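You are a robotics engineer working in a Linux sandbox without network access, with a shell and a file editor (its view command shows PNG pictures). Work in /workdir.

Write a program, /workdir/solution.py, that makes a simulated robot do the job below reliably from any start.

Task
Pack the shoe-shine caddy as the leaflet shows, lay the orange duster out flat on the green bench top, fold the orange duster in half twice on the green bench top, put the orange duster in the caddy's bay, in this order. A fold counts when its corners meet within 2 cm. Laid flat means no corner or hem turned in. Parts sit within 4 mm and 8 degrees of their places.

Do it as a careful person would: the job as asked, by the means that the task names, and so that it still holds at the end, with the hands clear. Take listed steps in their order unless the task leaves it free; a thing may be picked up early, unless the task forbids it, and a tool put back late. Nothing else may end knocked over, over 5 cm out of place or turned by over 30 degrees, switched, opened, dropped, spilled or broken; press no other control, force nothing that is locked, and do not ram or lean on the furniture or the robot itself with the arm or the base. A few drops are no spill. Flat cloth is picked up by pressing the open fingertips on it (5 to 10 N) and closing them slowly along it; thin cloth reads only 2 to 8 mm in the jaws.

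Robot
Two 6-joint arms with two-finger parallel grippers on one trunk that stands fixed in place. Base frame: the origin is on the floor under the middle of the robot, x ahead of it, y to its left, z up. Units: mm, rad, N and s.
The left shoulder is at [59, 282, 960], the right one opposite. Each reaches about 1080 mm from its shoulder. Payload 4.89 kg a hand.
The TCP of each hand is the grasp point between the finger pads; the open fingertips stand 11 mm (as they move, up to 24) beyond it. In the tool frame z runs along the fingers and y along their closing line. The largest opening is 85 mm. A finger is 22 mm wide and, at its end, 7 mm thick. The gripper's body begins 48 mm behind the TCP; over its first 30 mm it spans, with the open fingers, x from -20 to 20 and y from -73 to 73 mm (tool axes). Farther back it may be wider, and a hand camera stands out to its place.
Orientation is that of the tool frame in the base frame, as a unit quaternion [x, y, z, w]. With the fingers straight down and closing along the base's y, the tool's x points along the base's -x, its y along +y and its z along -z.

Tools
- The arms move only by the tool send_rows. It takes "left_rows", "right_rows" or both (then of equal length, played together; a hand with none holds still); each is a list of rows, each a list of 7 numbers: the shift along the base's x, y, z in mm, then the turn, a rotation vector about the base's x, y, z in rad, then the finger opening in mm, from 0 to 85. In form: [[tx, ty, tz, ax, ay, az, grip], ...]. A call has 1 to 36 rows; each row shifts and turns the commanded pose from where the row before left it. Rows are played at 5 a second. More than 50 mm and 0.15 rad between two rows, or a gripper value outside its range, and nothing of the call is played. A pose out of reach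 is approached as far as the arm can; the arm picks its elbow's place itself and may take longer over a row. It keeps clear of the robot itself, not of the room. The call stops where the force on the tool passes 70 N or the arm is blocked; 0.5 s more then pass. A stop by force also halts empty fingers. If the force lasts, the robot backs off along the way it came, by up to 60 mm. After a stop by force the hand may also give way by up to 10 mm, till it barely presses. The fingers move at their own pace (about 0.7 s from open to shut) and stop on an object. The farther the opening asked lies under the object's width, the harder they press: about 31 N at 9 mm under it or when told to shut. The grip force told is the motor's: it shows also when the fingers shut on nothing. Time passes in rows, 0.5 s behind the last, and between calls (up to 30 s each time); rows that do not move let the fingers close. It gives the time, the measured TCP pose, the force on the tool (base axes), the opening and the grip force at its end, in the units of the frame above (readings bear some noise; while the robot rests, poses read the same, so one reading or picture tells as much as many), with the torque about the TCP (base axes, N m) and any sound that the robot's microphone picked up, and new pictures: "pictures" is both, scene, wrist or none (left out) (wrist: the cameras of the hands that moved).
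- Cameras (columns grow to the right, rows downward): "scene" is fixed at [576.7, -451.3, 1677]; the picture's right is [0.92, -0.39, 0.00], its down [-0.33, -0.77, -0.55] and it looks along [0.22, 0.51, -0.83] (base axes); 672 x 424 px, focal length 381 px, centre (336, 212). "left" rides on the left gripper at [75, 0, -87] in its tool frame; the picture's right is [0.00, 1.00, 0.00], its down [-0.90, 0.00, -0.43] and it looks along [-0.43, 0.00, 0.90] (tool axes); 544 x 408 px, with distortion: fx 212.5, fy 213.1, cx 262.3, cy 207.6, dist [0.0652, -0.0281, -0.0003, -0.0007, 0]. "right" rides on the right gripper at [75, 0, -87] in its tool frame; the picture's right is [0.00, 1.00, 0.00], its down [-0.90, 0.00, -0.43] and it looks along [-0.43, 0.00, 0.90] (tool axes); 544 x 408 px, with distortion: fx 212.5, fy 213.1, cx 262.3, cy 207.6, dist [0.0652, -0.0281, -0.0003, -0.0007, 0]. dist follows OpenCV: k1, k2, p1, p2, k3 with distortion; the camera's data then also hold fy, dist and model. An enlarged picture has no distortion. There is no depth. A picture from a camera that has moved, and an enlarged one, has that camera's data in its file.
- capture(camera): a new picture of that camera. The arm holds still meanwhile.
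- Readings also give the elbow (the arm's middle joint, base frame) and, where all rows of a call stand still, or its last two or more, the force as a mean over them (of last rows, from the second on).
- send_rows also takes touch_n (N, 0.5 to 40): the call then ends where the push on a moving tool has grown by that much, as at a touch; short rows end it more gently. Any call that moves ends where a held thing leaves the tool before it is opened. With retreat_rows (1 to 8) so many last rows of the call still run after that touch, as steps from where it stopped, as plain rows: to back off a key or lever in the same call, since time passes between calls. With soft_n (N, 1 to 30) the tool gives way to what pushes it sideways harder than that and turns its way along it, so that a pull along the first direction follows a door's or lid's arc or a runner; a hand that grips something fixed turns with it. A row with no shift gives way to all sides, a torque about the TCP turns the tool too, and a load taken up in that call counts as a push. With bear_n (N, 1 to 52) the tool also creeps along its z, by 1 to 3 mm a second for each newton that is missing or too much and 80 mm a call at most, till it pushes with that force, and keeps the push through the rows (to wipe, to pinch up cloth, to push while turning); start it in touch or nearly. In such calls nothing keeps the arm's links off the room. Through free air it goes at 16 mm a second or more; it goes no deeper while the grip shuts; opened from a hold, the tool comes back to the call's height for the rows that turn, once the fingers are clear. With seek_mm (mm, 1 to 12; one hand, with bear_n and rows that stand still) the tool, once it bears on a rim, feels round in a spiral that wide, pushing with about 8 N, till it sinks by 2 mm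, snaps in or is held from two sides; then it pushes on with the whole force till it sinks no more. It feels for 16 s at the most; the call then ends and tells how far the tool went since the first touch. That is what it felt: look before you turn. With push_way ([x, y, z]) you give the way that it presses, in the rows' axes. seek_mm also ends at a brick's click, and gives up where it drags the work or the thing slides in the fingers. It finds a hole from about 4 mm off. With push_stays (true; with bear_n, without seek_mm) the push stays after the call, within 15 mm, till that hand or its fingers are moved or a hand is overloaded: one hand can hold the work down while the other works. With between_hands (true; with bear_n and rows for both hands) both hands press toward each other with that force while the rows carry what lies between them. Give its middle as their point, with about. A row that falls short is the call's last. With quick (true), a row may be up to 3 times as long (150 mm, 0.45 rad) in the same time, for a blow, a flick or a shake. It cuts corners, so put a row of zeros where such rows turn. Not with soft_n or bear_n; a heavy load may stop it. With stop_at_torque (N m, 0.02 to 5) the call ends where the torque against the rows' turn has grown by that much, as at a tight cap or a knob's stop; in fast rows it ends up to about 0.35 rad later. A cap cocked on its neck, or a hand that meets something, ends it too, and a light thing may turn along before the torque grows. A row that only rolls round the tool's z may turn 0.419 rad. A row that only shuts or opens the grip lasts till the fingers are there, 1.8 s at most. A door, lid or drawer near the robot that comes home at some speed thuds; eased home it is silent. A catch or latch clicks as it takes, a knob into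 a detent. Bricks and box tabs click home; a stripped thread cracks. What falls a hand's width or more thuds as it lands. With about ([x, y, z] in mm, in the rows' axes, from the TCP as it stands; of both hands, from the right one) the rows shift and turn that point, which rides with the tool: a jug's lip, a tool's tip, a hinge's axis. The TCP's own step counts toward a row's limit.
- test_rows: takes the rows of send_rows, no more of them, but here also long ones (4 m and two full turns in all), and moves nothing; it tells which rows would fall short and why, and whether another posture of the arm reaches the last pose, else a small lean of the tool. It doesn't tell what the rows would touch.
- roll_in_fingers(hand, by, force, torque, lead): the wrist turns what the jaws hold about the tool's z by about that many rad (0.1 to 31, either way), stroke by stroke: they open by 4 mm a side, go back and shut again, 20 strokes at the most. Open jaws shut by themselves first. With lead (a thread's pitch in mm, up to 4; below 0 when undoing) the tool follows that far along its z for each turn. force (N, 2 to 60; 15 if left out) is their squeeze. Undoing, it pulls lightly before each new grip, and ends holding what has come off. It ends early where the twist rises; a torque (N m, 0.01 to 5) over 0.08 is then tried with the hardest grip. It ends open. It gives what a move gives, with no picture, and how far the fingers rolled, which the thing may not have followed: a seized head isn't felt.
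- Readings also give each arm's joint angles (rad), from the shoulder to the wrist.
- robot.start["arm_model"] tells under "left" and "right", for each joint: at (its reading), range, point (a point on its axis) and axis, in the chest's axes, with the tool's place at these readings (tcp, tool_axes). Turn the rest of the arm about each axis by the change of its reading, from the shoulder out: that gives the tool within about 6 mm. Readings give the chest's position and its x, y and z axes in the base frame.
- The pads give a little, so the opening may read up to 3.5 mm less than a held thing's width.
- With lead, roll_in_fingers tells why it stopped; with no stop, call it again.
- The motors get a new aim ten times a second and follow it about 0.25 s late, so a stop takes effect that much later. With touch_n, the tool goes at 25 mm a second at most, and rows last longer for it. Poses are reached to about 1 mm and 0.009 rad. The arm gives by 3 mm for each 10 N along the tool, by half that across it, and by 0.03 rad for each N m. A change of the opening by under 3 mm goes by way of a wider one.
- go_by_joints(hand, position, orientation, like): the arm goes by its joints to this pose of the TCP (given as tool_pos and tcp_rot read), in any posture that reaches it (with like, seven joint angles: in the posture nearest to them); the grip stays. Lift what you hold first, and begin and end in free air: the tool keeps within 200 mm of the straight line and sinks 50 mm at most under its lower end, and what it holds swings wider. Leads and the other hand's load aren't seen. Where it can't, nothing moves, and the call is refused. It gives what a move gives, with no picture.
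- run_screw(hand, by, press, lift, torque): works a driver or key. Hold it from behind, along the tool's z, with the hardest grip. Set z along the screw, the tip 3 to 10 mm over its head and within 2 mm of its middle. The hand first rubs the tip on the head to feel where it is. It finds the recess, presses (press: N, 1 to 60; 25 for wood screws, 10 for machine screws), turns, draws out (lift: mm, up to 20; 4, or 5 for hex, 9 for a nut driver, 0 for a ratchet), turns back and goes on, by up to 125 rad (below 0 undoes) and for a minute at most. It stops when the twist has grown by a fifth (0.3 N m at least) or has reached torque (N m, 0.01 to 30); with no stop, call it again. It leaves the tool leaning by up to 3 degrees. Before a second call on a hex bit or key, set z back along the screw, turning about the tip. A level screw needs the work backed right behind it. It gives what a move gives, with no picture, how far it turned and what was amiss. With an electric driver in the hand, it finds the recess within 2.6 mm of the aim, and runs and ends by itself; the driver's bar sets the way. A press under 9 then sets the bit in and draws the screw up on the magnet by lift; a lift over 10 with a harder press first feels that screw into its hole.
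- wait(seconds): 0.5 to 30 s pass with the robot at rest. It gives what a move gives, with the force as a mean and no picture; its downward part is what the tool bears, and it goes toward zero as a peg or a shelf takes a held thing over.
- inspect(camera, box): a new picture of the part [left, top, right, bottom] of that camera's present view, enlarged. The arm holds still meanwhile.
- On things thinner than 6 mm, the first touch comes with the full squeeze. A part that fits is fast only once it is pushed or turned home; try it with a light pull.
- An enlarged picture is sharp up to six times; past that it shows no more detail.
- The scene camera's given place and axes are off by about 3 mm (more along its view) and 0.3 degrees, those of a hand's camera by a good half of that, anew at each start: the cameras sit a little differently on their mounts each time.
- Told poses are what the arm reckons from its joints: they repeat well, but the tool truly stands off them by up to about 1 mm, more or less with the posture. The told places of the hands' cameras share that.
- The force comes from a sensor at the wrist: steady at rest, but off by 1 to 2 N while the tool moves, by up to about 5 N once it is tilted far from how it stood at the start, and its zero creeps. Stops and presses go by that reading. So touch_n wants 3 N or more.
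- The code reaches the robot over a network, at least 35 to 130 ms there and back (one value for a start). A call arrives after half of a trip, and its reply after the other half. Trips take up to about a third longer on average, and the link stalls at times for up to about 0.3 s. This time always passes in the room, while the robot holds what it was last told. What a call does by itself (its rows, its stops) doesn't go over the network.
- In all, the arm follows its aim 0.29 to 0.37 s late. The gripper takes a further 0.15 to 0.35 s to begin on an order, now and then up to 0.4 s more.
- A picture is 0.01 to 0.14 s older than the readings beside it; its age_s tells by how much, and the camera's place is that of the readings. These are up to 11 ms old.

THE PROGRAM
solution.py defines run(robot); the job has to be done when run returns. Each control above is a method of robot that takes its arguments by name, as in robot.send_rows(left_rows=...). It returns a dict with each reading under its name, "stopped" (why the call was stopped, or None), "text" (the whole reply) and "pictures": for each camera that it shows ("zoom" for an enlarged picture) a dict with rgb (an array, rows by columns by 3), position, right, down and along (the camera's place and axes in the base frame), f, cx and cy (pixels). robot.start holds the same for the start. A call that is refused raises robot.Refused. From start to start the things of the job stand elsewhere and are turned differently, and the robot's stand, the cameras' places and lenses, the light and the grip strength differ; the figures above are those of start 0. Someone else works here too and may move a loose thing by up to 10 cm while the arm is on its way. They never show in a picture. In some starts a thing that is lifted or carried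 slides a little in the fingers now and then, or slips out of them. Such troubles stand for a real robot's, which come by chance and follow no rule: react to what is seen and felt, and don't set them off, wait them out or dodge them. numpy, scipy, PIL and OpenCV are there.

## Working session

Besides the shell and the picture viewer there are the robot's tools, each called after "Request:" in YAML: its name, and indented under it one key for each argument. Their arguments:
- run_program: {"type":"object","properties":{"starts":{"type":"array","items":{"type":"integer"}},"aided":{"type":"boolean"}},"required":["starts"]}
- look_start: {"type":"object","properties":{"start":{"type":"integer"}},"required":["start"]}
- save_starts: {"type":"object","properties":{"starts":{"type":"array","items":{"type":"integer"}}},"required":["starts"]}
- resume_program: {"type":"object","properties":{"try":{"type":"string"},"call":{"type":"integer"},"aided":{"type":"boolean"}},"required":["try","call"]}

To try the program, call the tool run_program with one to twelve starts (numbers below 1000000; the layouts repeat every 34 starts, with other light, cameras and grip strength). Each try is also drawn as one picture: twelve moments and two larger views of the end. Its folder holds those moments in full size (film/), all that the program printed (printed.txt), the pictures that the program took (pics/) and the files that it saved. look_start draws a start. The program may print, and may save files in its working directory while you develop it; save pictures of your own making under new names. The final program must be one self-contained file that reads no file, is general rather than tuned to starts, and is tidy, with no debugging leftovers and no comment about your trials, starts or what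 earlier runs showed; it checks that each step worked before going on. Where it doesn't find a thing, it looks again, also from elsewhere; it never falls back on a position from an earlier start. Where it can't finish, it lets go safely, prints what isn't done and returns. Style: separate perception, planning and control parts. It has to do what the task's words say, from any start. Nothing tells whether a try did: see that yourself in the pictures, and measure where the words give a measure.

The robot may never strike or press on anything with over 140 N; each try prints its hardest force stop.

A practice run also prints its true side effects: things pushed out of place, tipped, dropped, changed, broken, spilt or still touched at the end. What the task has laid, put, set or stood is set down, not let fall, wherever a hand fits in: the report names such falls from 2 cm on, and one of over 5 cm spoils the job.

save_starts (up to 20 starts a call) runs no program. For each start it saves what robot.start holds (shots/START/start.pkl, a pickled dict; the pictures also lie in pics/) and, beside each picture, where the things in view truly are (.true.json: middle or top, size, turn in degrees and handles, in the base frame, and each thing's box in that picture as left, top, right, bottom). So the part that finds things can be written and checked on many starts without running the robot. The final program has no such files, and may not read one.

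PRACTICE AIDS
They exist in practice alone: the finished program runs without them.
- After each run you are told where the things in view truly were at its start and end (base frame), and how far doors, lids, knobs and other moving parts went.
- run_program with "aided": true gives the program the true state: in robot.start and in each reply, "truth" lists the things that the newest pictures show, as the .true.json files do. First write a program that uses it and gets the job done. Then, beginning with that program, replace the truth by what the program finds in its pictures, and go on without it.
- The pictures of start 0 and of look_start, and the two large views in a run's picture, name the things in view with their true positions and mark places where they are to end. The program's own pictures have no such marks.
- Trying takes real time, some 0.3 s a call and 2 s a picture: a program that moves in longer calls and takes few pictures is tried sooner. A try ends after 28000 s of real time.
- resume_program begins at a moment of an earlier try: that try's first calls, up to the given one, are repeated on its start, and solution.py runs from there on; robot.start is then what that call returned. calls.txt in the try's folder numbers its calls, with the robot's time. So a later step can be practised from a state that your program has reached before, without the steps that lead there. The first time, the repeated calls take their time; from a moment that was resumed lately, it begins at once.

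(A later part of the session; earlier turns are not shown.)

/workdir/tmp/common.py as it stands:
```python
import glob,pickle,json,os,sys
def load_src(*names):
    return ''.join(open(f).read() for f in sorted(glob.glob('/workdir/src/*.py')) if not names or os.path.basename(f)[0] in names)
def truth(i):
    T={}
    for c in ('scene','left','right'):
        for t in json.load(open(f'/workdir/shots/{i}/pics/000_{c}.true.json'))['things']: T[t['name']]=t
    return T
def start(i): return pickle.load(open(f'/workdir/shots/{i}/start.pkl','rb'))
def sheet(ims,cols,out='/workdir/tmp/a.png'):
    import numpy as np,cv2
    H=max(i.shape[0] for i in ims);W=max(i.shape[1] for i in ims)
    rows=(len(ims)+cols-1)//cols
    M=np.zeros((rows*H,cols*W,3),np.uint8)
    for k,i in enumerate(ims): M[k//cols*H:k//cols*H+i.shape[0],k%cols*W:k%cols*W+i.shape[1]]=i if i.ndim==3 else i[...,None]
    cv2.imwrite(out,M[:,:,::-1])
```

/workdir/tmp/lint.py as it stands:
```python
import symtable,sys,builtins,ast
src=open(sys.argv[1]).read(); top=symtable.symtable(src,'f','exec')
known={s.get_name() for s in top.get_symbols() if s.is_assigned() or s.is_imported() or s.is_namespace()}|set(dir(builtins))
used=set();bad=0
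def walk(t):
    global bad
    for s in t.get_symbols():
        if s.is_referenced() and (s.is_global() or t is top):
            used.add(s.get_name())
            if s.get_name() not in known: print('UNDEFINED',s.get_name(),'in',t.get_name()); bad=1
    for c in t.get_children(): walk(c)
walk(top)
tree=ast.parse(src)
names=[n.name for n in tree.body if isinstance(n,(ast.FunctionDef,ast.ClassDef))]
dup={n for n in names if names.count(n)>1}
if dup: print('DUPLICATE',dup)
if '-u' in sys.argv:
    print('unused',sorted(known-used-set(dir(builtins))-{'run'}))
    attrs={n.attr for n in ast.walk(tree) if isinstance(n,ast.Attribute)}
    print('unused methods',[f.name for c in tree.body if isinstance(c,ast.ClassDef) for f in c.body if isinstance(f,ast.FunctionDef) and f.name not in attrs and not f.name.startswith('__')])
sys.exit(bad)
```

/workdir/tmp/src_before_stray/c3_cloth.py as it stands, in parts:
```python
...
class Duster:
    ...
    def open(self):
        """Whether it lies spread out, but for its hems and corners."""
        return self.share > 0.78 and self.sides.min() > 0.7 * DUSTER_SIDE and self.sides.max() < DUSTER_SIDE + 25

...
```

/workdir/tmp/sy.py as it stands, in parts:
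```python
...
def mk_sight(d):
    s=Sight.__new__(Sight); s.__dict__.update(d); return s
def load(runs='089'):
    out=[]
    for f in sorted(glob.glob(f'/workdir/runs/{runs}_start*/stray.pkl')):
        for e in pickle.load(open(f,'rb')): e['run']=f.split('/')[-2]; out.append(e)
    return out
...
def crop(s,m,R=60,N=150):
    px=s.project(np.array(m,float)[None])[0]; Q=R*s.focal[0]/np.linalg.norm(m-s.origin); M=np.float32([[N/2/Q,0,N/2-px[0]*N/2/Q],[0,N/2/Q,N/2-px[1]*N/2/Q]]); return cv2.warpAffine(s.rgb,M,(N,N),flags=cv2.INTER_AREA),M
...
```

View /workdir/tmp/a.png

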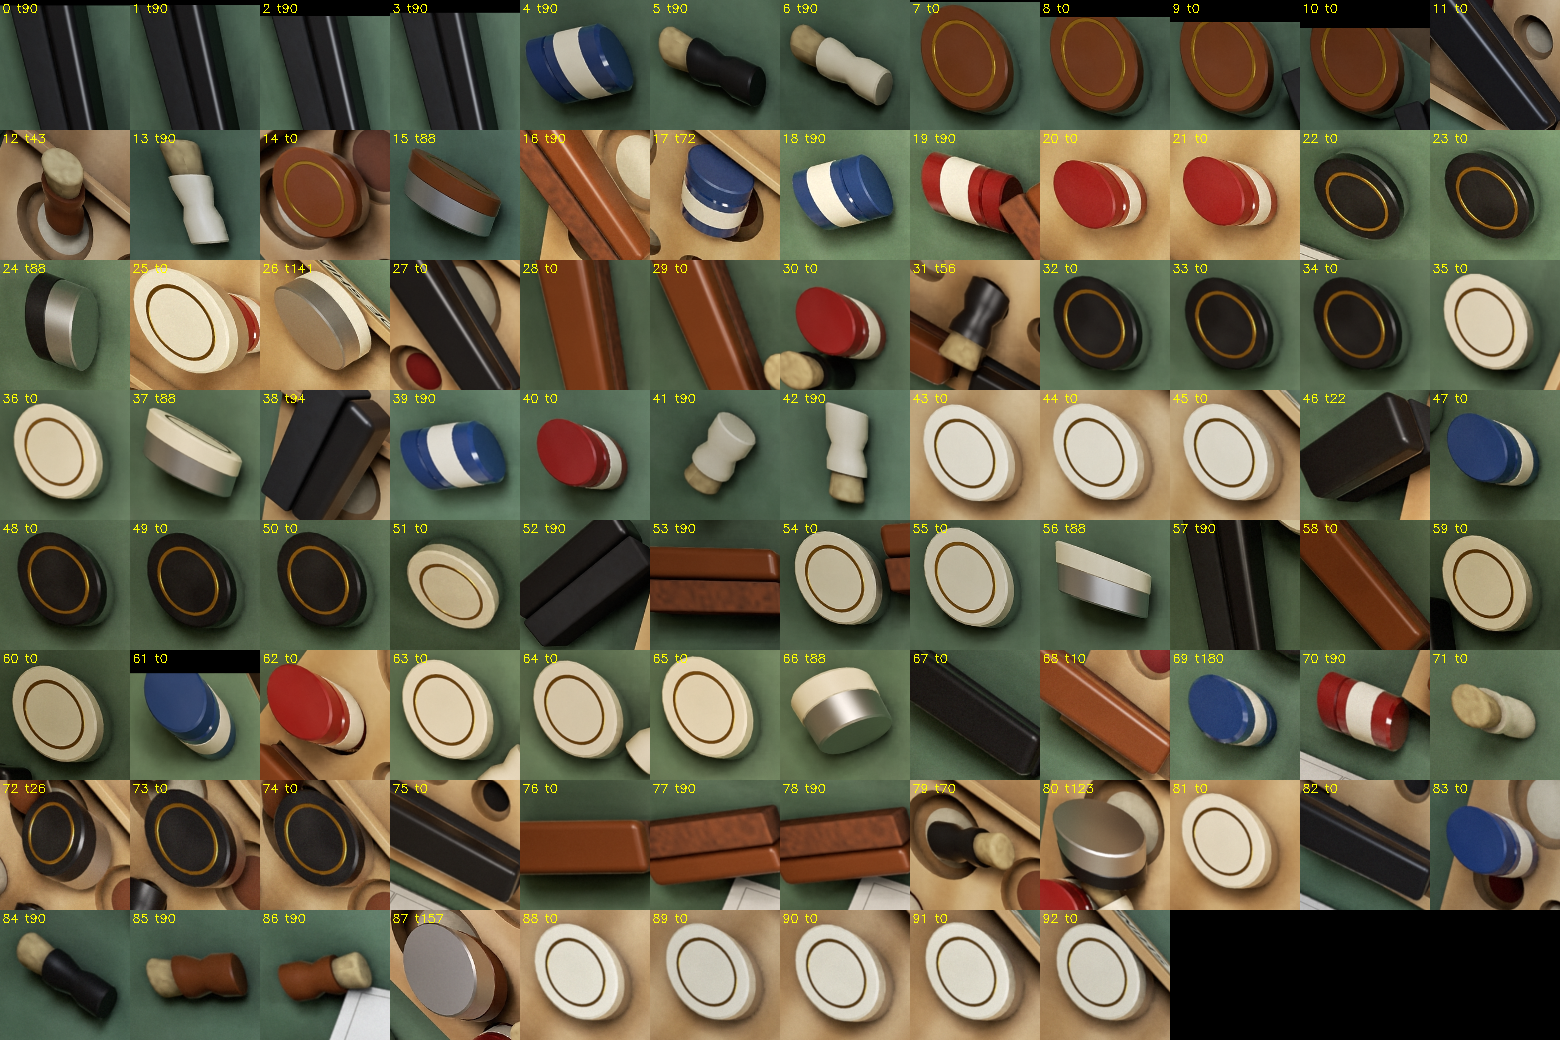

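```bash
cd /workdir/tmp; python3 - <<'E'
from sy import *
G=pickle.load(open('good.pkl','rb')); ims=[]
for i in (0,52,53,77,57,38):
    for s in G[i]['sights'][:3]:
        im,_=crop(mk_sight(s),np.array(G[i]['truth']['centre']),62,255); ims.append(np.uint8(255*(im/255.)**.6))
sheet(ims,6)
E
```

```text
(no output)
```

View /workdir/tmp/a.png

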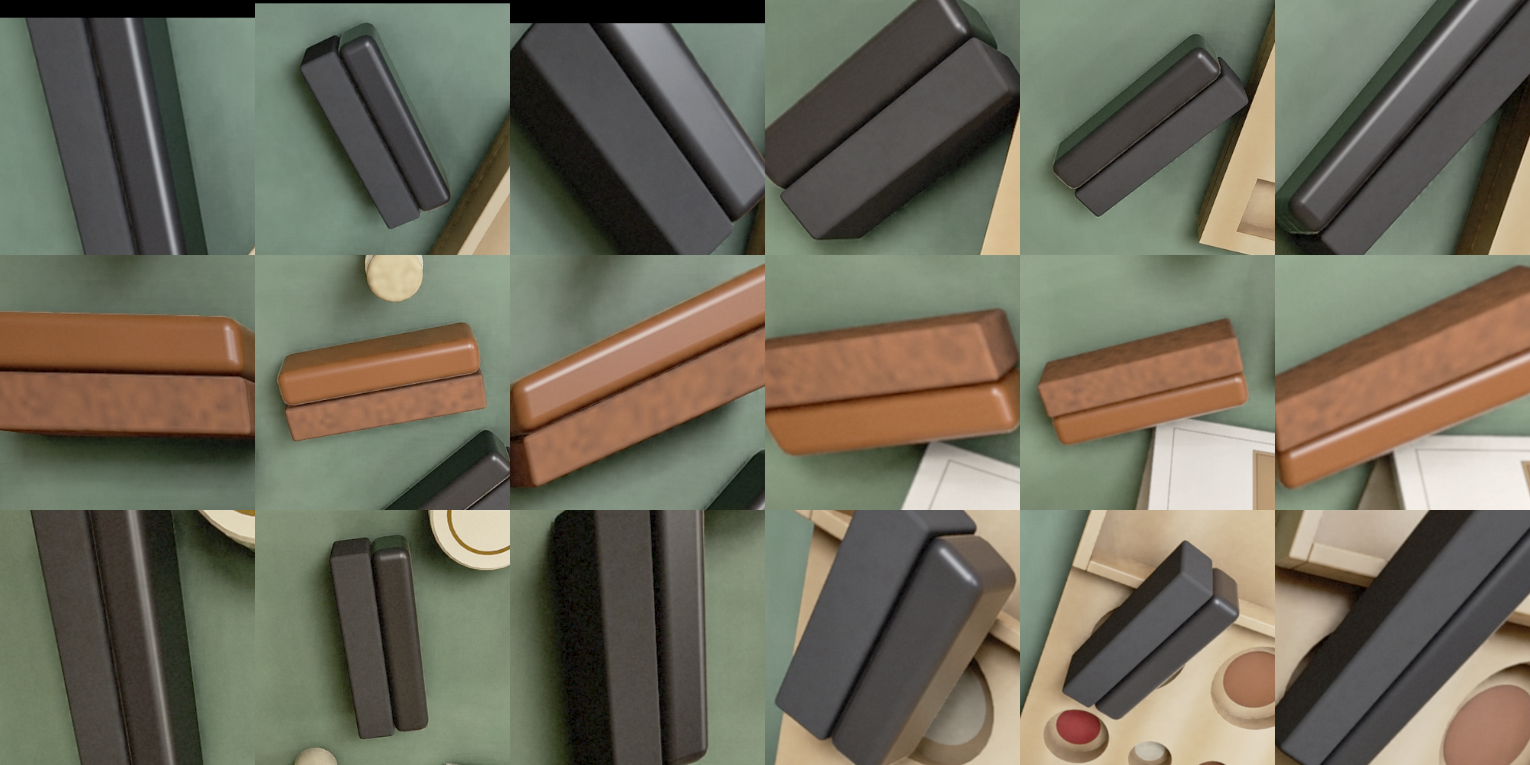

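```bash
cd /workdir; wc -l src/*.py exp/*.py; cat mk.sh
```

```text
    19 src/a_head.py
   237 src/b_geom.py
   119 src/b_shapes.py
   145 src/c1_see.py
   253 src/c2_things.py
   106 src/c2_z_stray.py
   239 src/c3_cloth.py
    75 src/d_arm.py
   389 src/e_plan.py
   356 src/f_cloth_plan.py
    99 src/g_control.py
   166 src/h_work.py
   231 src/i_pack.py
   309 src/j_cloth.py
    37 exp/c0.py
     8 exp/c1.py
    29 exp/cl.py
    67 exp/core0.py
    34 exp/dev.py
    13 exp/drop.py
    10 exp/e1.py
    13 exp/e2.py
    17 exp/e3.py
    25 exp/e4.py
    44 exp/e5.py
    13 exp/e6.py
    25 exp/e7.py
    11 exp/e8.py
    49 exp/f1.py
    38 exp/pk.py
    18 exp/rs.py
    30 exp/v.py
    22 exp/x1.py
    15 exp/x2.py
  3261 total
#!/bin/bash
# mk.sh exp/file... : build an experiment as solution.py
cd /workdir; cat src/[a-y]*.py exp/dev.py "$@" > solution.py; python3 tmp/lint.py solution.py && echo built
```

```bash
cd /workdir; cat src/a_head.py src/b_geom.py src/b_shapes.py
```

```text
"""Pack the shoe-shine caddy, spread the duster, fold it twice and put it in the bay.

Layout of this file: known shapes, geometry, perception, planning, control, the job.
Lengths are in mm, angles in rad, all in the robot's base frame unless said otherwise.
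"""
import itertools
from dataclasses import dataclass, field, replace
from functools import cached_property, lru_cache, partial

import cv2
import numpy as np
from scipy import ndimage, optimize
from scipy.spatial.transform import Rotation

HANDS = ("left", "right")
UP = np.array([0.0, 0.0, 1.0])
DOWN = [0, 0, -1]
BENCH_Z = 740.0


# ======================================================================================
# Geometry
# ======================================================================================

FINGERS_DOWN = np.diag([-1.0, 1.0, -1.0, 1.0])


def other(hand):
    return HANDS[1 - HANDS.index(hand)]


def unit(v):
    v = np.asarray(v, float)
    return v / max(np.linalg.norm(v), 1e-9)


def heading(angle):
    return np.array([np.cos(angle), np.sin(angle)])


def angle_of(v):
    return float(np.arctan2(v[1], v[0]))


def left_of(v):
    return np.array([-v[1], v[0]])


def wrap(angle, period=2 * np.pi):
    return (angle + period / 2) % period - period / 2


def at(xy, z):
    return np.array([xy[0], xy[1], z], float)


def turn2(angle):
    c, s = np.cos(angle), np.sin(angle)
    return np.array([[c, -s], [s, c]])


def frame_at(pos=(0, 0, 0), yaw=0.0, turn=(0, 0, 0)):
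    """A frame as a 4 x 4 matrix: turned by yaw, then by the rotation vector turn."""
    frame = np.eye(4)
    frame[:2, :2] = turn2(yaw)
    frame[:3, :3] = cv2.Rodrigues(np.array(turn, float))[0] @ frame[:3, :3]
    frame[:3, 3] = pos
    return frame


def out_of(frame, points):
    return np.asarray(points, float) @ frame[:3, :3].T + frame[:3, 3]


def into(frame, points):
    return (np.asarray(points, float) - frame[:3, 3]) @ frame[:3, :3]


def yaw_of(frame):
    return angle_of(frame[:2, 0])


def tilt_of(frame):
    return float(np.arccos(np.clip(frame[2, 2], -1, 1)))


def nudged(frame, x, y, yaw=0.0):
    """The frame shifted along the bench and turned about the vertical through its origin."""
    turned = frame_at(frame[:3, 3] + [x, y, 0], yaw)
    turned[:3, :3] = turned[:3, :3] @ frame[:3, :3]
    return turned


@dataclass(frozen=True)
class Prism:
    """An upright prism over a rounded rectangle, in the frame of the thing it belongs to."""
    half_length: float
    half_width: float
    low: float
    high: float
    rounding: float = 0.0
    middle: tuple = (0.0, 0.0)

    @staticmethod
    def disc(radius, low, high, middle=(0.0, 0.0)):
        return Prism(radius, radius, low, high, radius, middle)

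    @staticmethod
    def box(xs, ys, zs):
        return Prism(np.ptp(xs) / 2, np.ptp(ys) / 2, *zs, 0.0, (np.mean(xs), np.mean(ys)))

    @cached_property
    def core(self):
        return np.array([self.half_length, self.half_width]) - self.rounding

    def rim(self, z):
        count = 32 if self.rounding else 4
        ways = heading((np.arange(count) + 0.5) * 2 * np.pi / count).T
        return np.c_[self.middle + ways * self.rounding + np.sign(ways) * self.core, np.full(count, z)]

    @property
    def corners(self):
        return np.vstack([self.rim(self.low), self.rim(self.high)])

    def side_distance(self, points):
        x, y = (np.abs(points[..., i] - self.middle[i]) - self.core[i] for i in (0, 1))
        return np.hypot(np.maximum(x, 0), np.maximum(y, 0)) + np.minimum(np.maximum(x, y), 0) - self.rounding

    def distance(self, points):
        side = self.side_distance(points)
        upright = np.maximum(self.low - points[..., 2], points[..., 2] - self.high)
        return (np.hypot(np.maximum(side, 0), np.maximum(upright, 0))
                + np.minimum(np.maximum(side, upright), 0))


@dataclass(frozen=True, eq=False)
class Pose:
    """A pose of the TCP: turned by yaw about the vertical, then leant.

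    At yaw 0 the jaws close along y and the camera is on the robot's side. lean is the
    level way in which the fingers point, its length the angle from straight down.
    """
    pos: np.ndarray
    yaw: float = 0.0
    lean: np.ndarray = field(default_factory=lambda: np.zeros(2))

    @cached_property
    def frame(self):
        return frame_at(self.pos, self.yaw, (self.lean[1], -self.lean[0], 0.0)) @ FINGERS_DOWN

    @property
    def rot(self):
        return self.frame[:3, :3]

    @staticmethod
    def from_rot(pos, rot, yaw_near=0.0):
        lean = unit(rot[:2, 2]) * np.arccos(np.clip(-rot[2, 2], -1, 1))
        upright = Rotation.from_rotvec([-lean[1], lean[0], 0.0]).as_matrix() @ rot
        yaw = yaw_near + wrap(angle_of(-upright[:2, 0]) - yaw_near)
        return Pose(np.array(pos, float), yaw, lean)

    def moved(self, shift):
        return replace(self, pos=self.pos + shift)

    def at_height(self, z):
        return replace(self, pos=at(self.pos, z))

    def toward(self, other, share):
        return Pose(self.pos + share * (other.pos - self.pos),
                    self.yaw + share * (other.yaw - self.yaw),
                    self.lean + share * (other.lean - self.lean))

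    def turn_to(self, other):
        """An upper bound of the angle turned on the way to the other pose."""
        return float(np.hypot(other.yaw - self.yaw, np.linalg.norm(other.lean - self.lean)))


class View:
    """A picture with the camera that took it."""

    def __init__(self, picture, mount=np.eye(4)):
        """mount is the camera's true frame within the frame that the picture tells."""
        self.rgb = np.ascontiguousarray(picture["rgb"])
        told = frame_at(picture["position"])
        told[:3, :3] = np.array([picture[k] for k in ("right", "down", "along")]).T
        self.frame = told @ mount
        self.origin, self.axes = self.frame[:3, 3], self.frame[:3, :3].T
        self.hidden = np.zeros(self.rgb.shape[:2], np.uint8)
        self.focal = np.array([picture["f"], picture.get("fy", picture["f"])], float)
        self.centre = np.array([picture["cx"], picture["cy"]], float) - 0.5
        self.dist = np.array(picture.get("dist", np.zeros(5)), float)
        self.size = np.array(self.rgb.shape[1::-1])

    def project(self, points):
        """Pixels of base-frame points; those out of the lens's field land far outside."""
        local = (np.asarray(points, float) - self.origin) @ self.axes.T
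        depth = np.maximum(local[..., 2], 1e-3)
        x, y = local[..., 0] / depth, local[..., 1] / depth
        r2 = np.minimum(x * x + y * y, 2.6)
        k1, k2, p1, p2, k3 = self.dist
        radial = 1 + r2 * (k1 + r2 * (k2 + r2 * k3))
        x, y = np.clip(x, -5, 5), np.clip(y, -5, 5)
        bent = np.stack([x * radial + 2 * p1 * x * y + p2 * (r2 + 2 * x * x),
                         y * radial + 2 * p2 * x * y + p1 * (r2 + 2 * y * y)], -1)
        return bent * self.focal + self.centre

    def on_plane(self, pixels, z):
        """Base-frame points where the pixels' rays meet the level plane at height z."""
        pixels = np.asarray(pixels, float)
        flat = (pixels.reshape(-1, 1, 2) - self.centre) / self.focal
        flat = cv2.undistortPoints(flat, np.eye(3), self.dist).reshape(-1, 2)
        rays = np.c_[flat, np.ones(len(flat))] @ self.axes
        length = (z - self.origin[2]) / np.minimum(rays[:, 2], -1e-3)
        return (self.origin + rays * length[:, None]).reshape(pixels.shape[:-1] + (3,))

    def sees(self, points, margin=0):
        pixels = self.project(points)
        return np.all((pixels >= margin) & (pixels <= self.size - 1 - margin), -1)

    def cover(self, mask, points):
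        """Mark in a mask what the convex body with these corners covers."""
        hull = cv2.convexHull(np.round(self.project(points)).astype(np.int32))
        cv2.fillConvexPoly(mask, hull, 1)
        cv2.polylines(mask, [hull], True, 1, 5)

    def shows(self, points, hidden=None):
        columns, rows = np.moveaxis(np.clip(self.project(points), 0, self.size - 1).astype(int), -1, 0)
        return self.sees(points, 2) & ((self.hidden if hidden is None else hidden)[rows, columns] == 0)

    def sample(self, image, points):
        """The image's values at the pixels of base-frame points, arranged in two axes."""
        pixels = self.project(points).astype(np.float32)
        return cv2.remap(image, pixels[..., 0], pixels[..., 1], cv2.INTER_LINEAR)


class Grid:
    """A level raster over the base frame: rows run along x, columns along y."""

    def __init__(self, low, high, step):
        self.low, self.step = np.array(low, float), step
        self.shape = tuple(np.ceil((np.array(high) - self.low) / step).astype(int))

    def points(self, z):
        xy = self.place(np.stack(np.indices(self.shape), -1))
        return np.dstack([xy, np.full(self.shape, float(z))])

    def place(self, cells):
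        return self.low + np.asarray(cells, float) * self.step

    def cell(self, xy):
        return (np.asarray(xy, float)[..., :2] - self.low) / self.step

    def read(self, image, xy, outside=0.0):
        cells = np.moveaxis(self.cell(xy), -1, 0)
        return ndimage.map_coordinates(image.astype(np.float32), cells, order=1, cval=outside)



# ======================================================================================
# Known shapes and colours
# ======================================================================================

# Brightness, red over green and blue over green: logarithms, counted from the bench's.
COLOURS = {
    "green": (0.0, 0.0, 0.0), "wood": (0.42, 0.32, -0.08), "cream": (0.65, 0.23, 0.15),
    "black": (-1.15, 0.27, 0.17), "brown": (-0.45, 0.82, -0.38), "red": (-0.55, 1.35, 0.14),
    "blue": (-0.45, -0.12, 0.70), "orange": (-0.05, 0.98, -0.72),
}
# Sides in the shade are lit by the bench or the caddy.
SHADED = {"green": (-0.9, -0.05, -0.08), "wood": (-0.6, 0.48, -0.38), "cream": (0.25, 0.24, 0.0),
          "black": (-1.8, 0.03, 0.0), "brown": (-1.07, 0.7, -0.45)}


@dataclass(frozen=True)
class Kind:
    """A kind of part. Its frame is in the middle of its foot; the last piece is its top."""
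    name: str
    colours: tuple
    size: tuple
    pieces: tuple
    grips: tuple  # heights over the foot that the fingertips may reach down to
    holes: tuple  # in the caddy's frame
    band: tuple = ()  # the heights between which it has another colour than its own, and that colour

    @property
    def cap(self):
        return self.pieces[-1]

    @property
    def round(self):
        return self.cap.half_length == self.cap.half_width

    @property
    def foot(self):
        length, width = np.array(self.size) / 2
        return Prism(length, width, 0.0, self.cap.high, width * self.round)

    @property
    def middle(self):
        return self.cap.high / 2 * UP

    def coat(self, colour):
        """The part roughly, as prisms of one colour each."""
        low, high, second = self.band or (0, 0, None)
        layers = ((0, low, colour), (low, high, second), (high, self.cap.high, colour))
        return [(replace(self.foot, low=a, high=b), paint) for a, b, paint in layers if b > a]

    @property
    def bulk(self):
        """Prisms that enclose the part, each from the foot up."""
        if self is not DAUBER:
            return [replace(self.foot, high=self.cap.high + 1)]
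        return [replace(self.foot, high=self.cap.low + 1), Prism.disc(self.cap.rounding + 0.6, 0, self.cap.high + 1)]

    def width_at(self, grip):
        return 2 * max(piece.half_width for piece in self.bulk if piece.high > grip)


BRUSH = Kind("buffing brush", ("black", "brown"), (95, 30),
             (Prism(47.3, 15, 0, 17, 1.5), Prism(46.5, 14, 20, 35, 3.5)), (14, 19), ((157, 55), (157, -55)))
POT = Kind("cream pot", ("blue", "red"), (36, 36),
           (Prism.disc(16.5, 0.5, 10), Prism.disc(17.3, 10, 28), Prism.disc(17.7, 35, 46.5)), (22, 33),
           ((102, 86), (102, -86)), (10, 28, "cream"))
DAUBER = Kind("dauber", ("black", "brown", "cream"), (24, 24),
              (Prism.disc(12, 0, 15), Prism.disc(12, 34, 39), Prism.disc(10.2, 40, 55.3)), (30, 42),
              ((102, 40), (102, 0), (102, -40)), (39, 55.3, "wood"))
TIN = Kind("wax tin", ("black", "brown", "cream"), (52, 52),
           (Prism.disc(25.5, 0, 15), Prism.disc(26, 16, 25.5)), (13,), ((35, 72), (35, 0), (35, -72)))
LEAFLET_ORDER = (BRUSH, POT, DAUBER, TIN)

# The caddy's frame is in the middle of its foot, x running from the bay to the holes.
CADDY_FLOOR, CADDY_TOP = 12.0, 22.0
HOLE_PLAY = 1.0
HOLE_BLOCK = Prism.box((-1, 185), (-120, 120), (0, CADDY_TOP))
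BAY_BLOCK = Prism.box((-185, -1), (-120, 120), (0, 36))
BAY = Prism.box((-178, -8), (-113, 113), (0, CADDY_FLOOR))
BAY_WALLS = tuple(Prism.box(xs, ys, (0, 36)) for xs, ys in (
    ((-185, -178), (-120, 120)), ((-8, -1), (-120, 120)),
    ((-185, -1), (-120, -113)), ((-185, -1), (113, 120))))

# The room's frame is at the front right corner of the bench top.
FAR = 3000.0
BENCH_SIZE = np.array([710.0, 1390.0])
BENCH_TOP = Prism.box((-FAR, FAR), (-FAR, FAR), (-FAR, 0))
WALLS = (Prism.box((-FAR, FAR), (-FAR, -130), (0, FAR)), Prism.box((BENCH_SIZE[0], FAR), (-FAR, FAR), (0, FAR)))
WALL_SHELF = Prism.box((-FAR, -265), (-FAR, 12), (640, FAR))
LEAFLET_WIDTH, LEAFLET_SLOPE = 420.0, 0.48

DUSTER_SIDE = 270.0

FINGER_HALF = 11.0


def fingertip(width):
    """How far the fingertips stand beyond the TCP."""
    return float(np.interp(width, (0, 28, 40, 56, 70, 85), (24, 23.5, 22.3, 20, 16.5, 11)))


def finger_pieces(width):
    """The fingers and the palm, in the tool frame."""
    tip, pad = fingertip(width), width / 2
    one_side = ((11, (pad, pad + 7), (tip - 37, tip)), (11, (pad, pad + 14), (tip - 38, tip - 7)),
                (14, (pad + 2, pad + 31), (tip - 57, tip - 38)), (19.5, (8, pad + 12), (-90, tip - 46)),
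                (9, (pad + 12, max(pad + 29, 62)), (-92, tip - 57)))
    return [Prism.box((-half, half), side * np.array(ys), zs)
            for half, ys, zs in one_side for side in (-1, 1)] + [Prism.box((-18, 18), (-38, 38), (-100, -44))]


WRIST_PIECES = (Prism.disc(38, -230, -92), Prism.box((58, 98), (-15, 15), (-124, -78)),
                Prism.box((-58, -33), (-19, 19), (-129, -78)))
# The whole hand more roughly, with z running from the fingers to the wrist.
HAND_BULK = (Prism.box((-14, 14), (-42, 42), (-24, 15)), Prism.box((-20, 20), (-64, 64), (15, 92)),
             Prism.disc(42, 78, 230), Prism.box((-98, 58), (-19, 19), (78, 129)))
TRUNK = (np.eye(4), Prism.box((-200, 130), (-480, 480), (0, 960)))
CAMERA_IN_TOOL = np.array([75.0, 0.0, -87.0])
```

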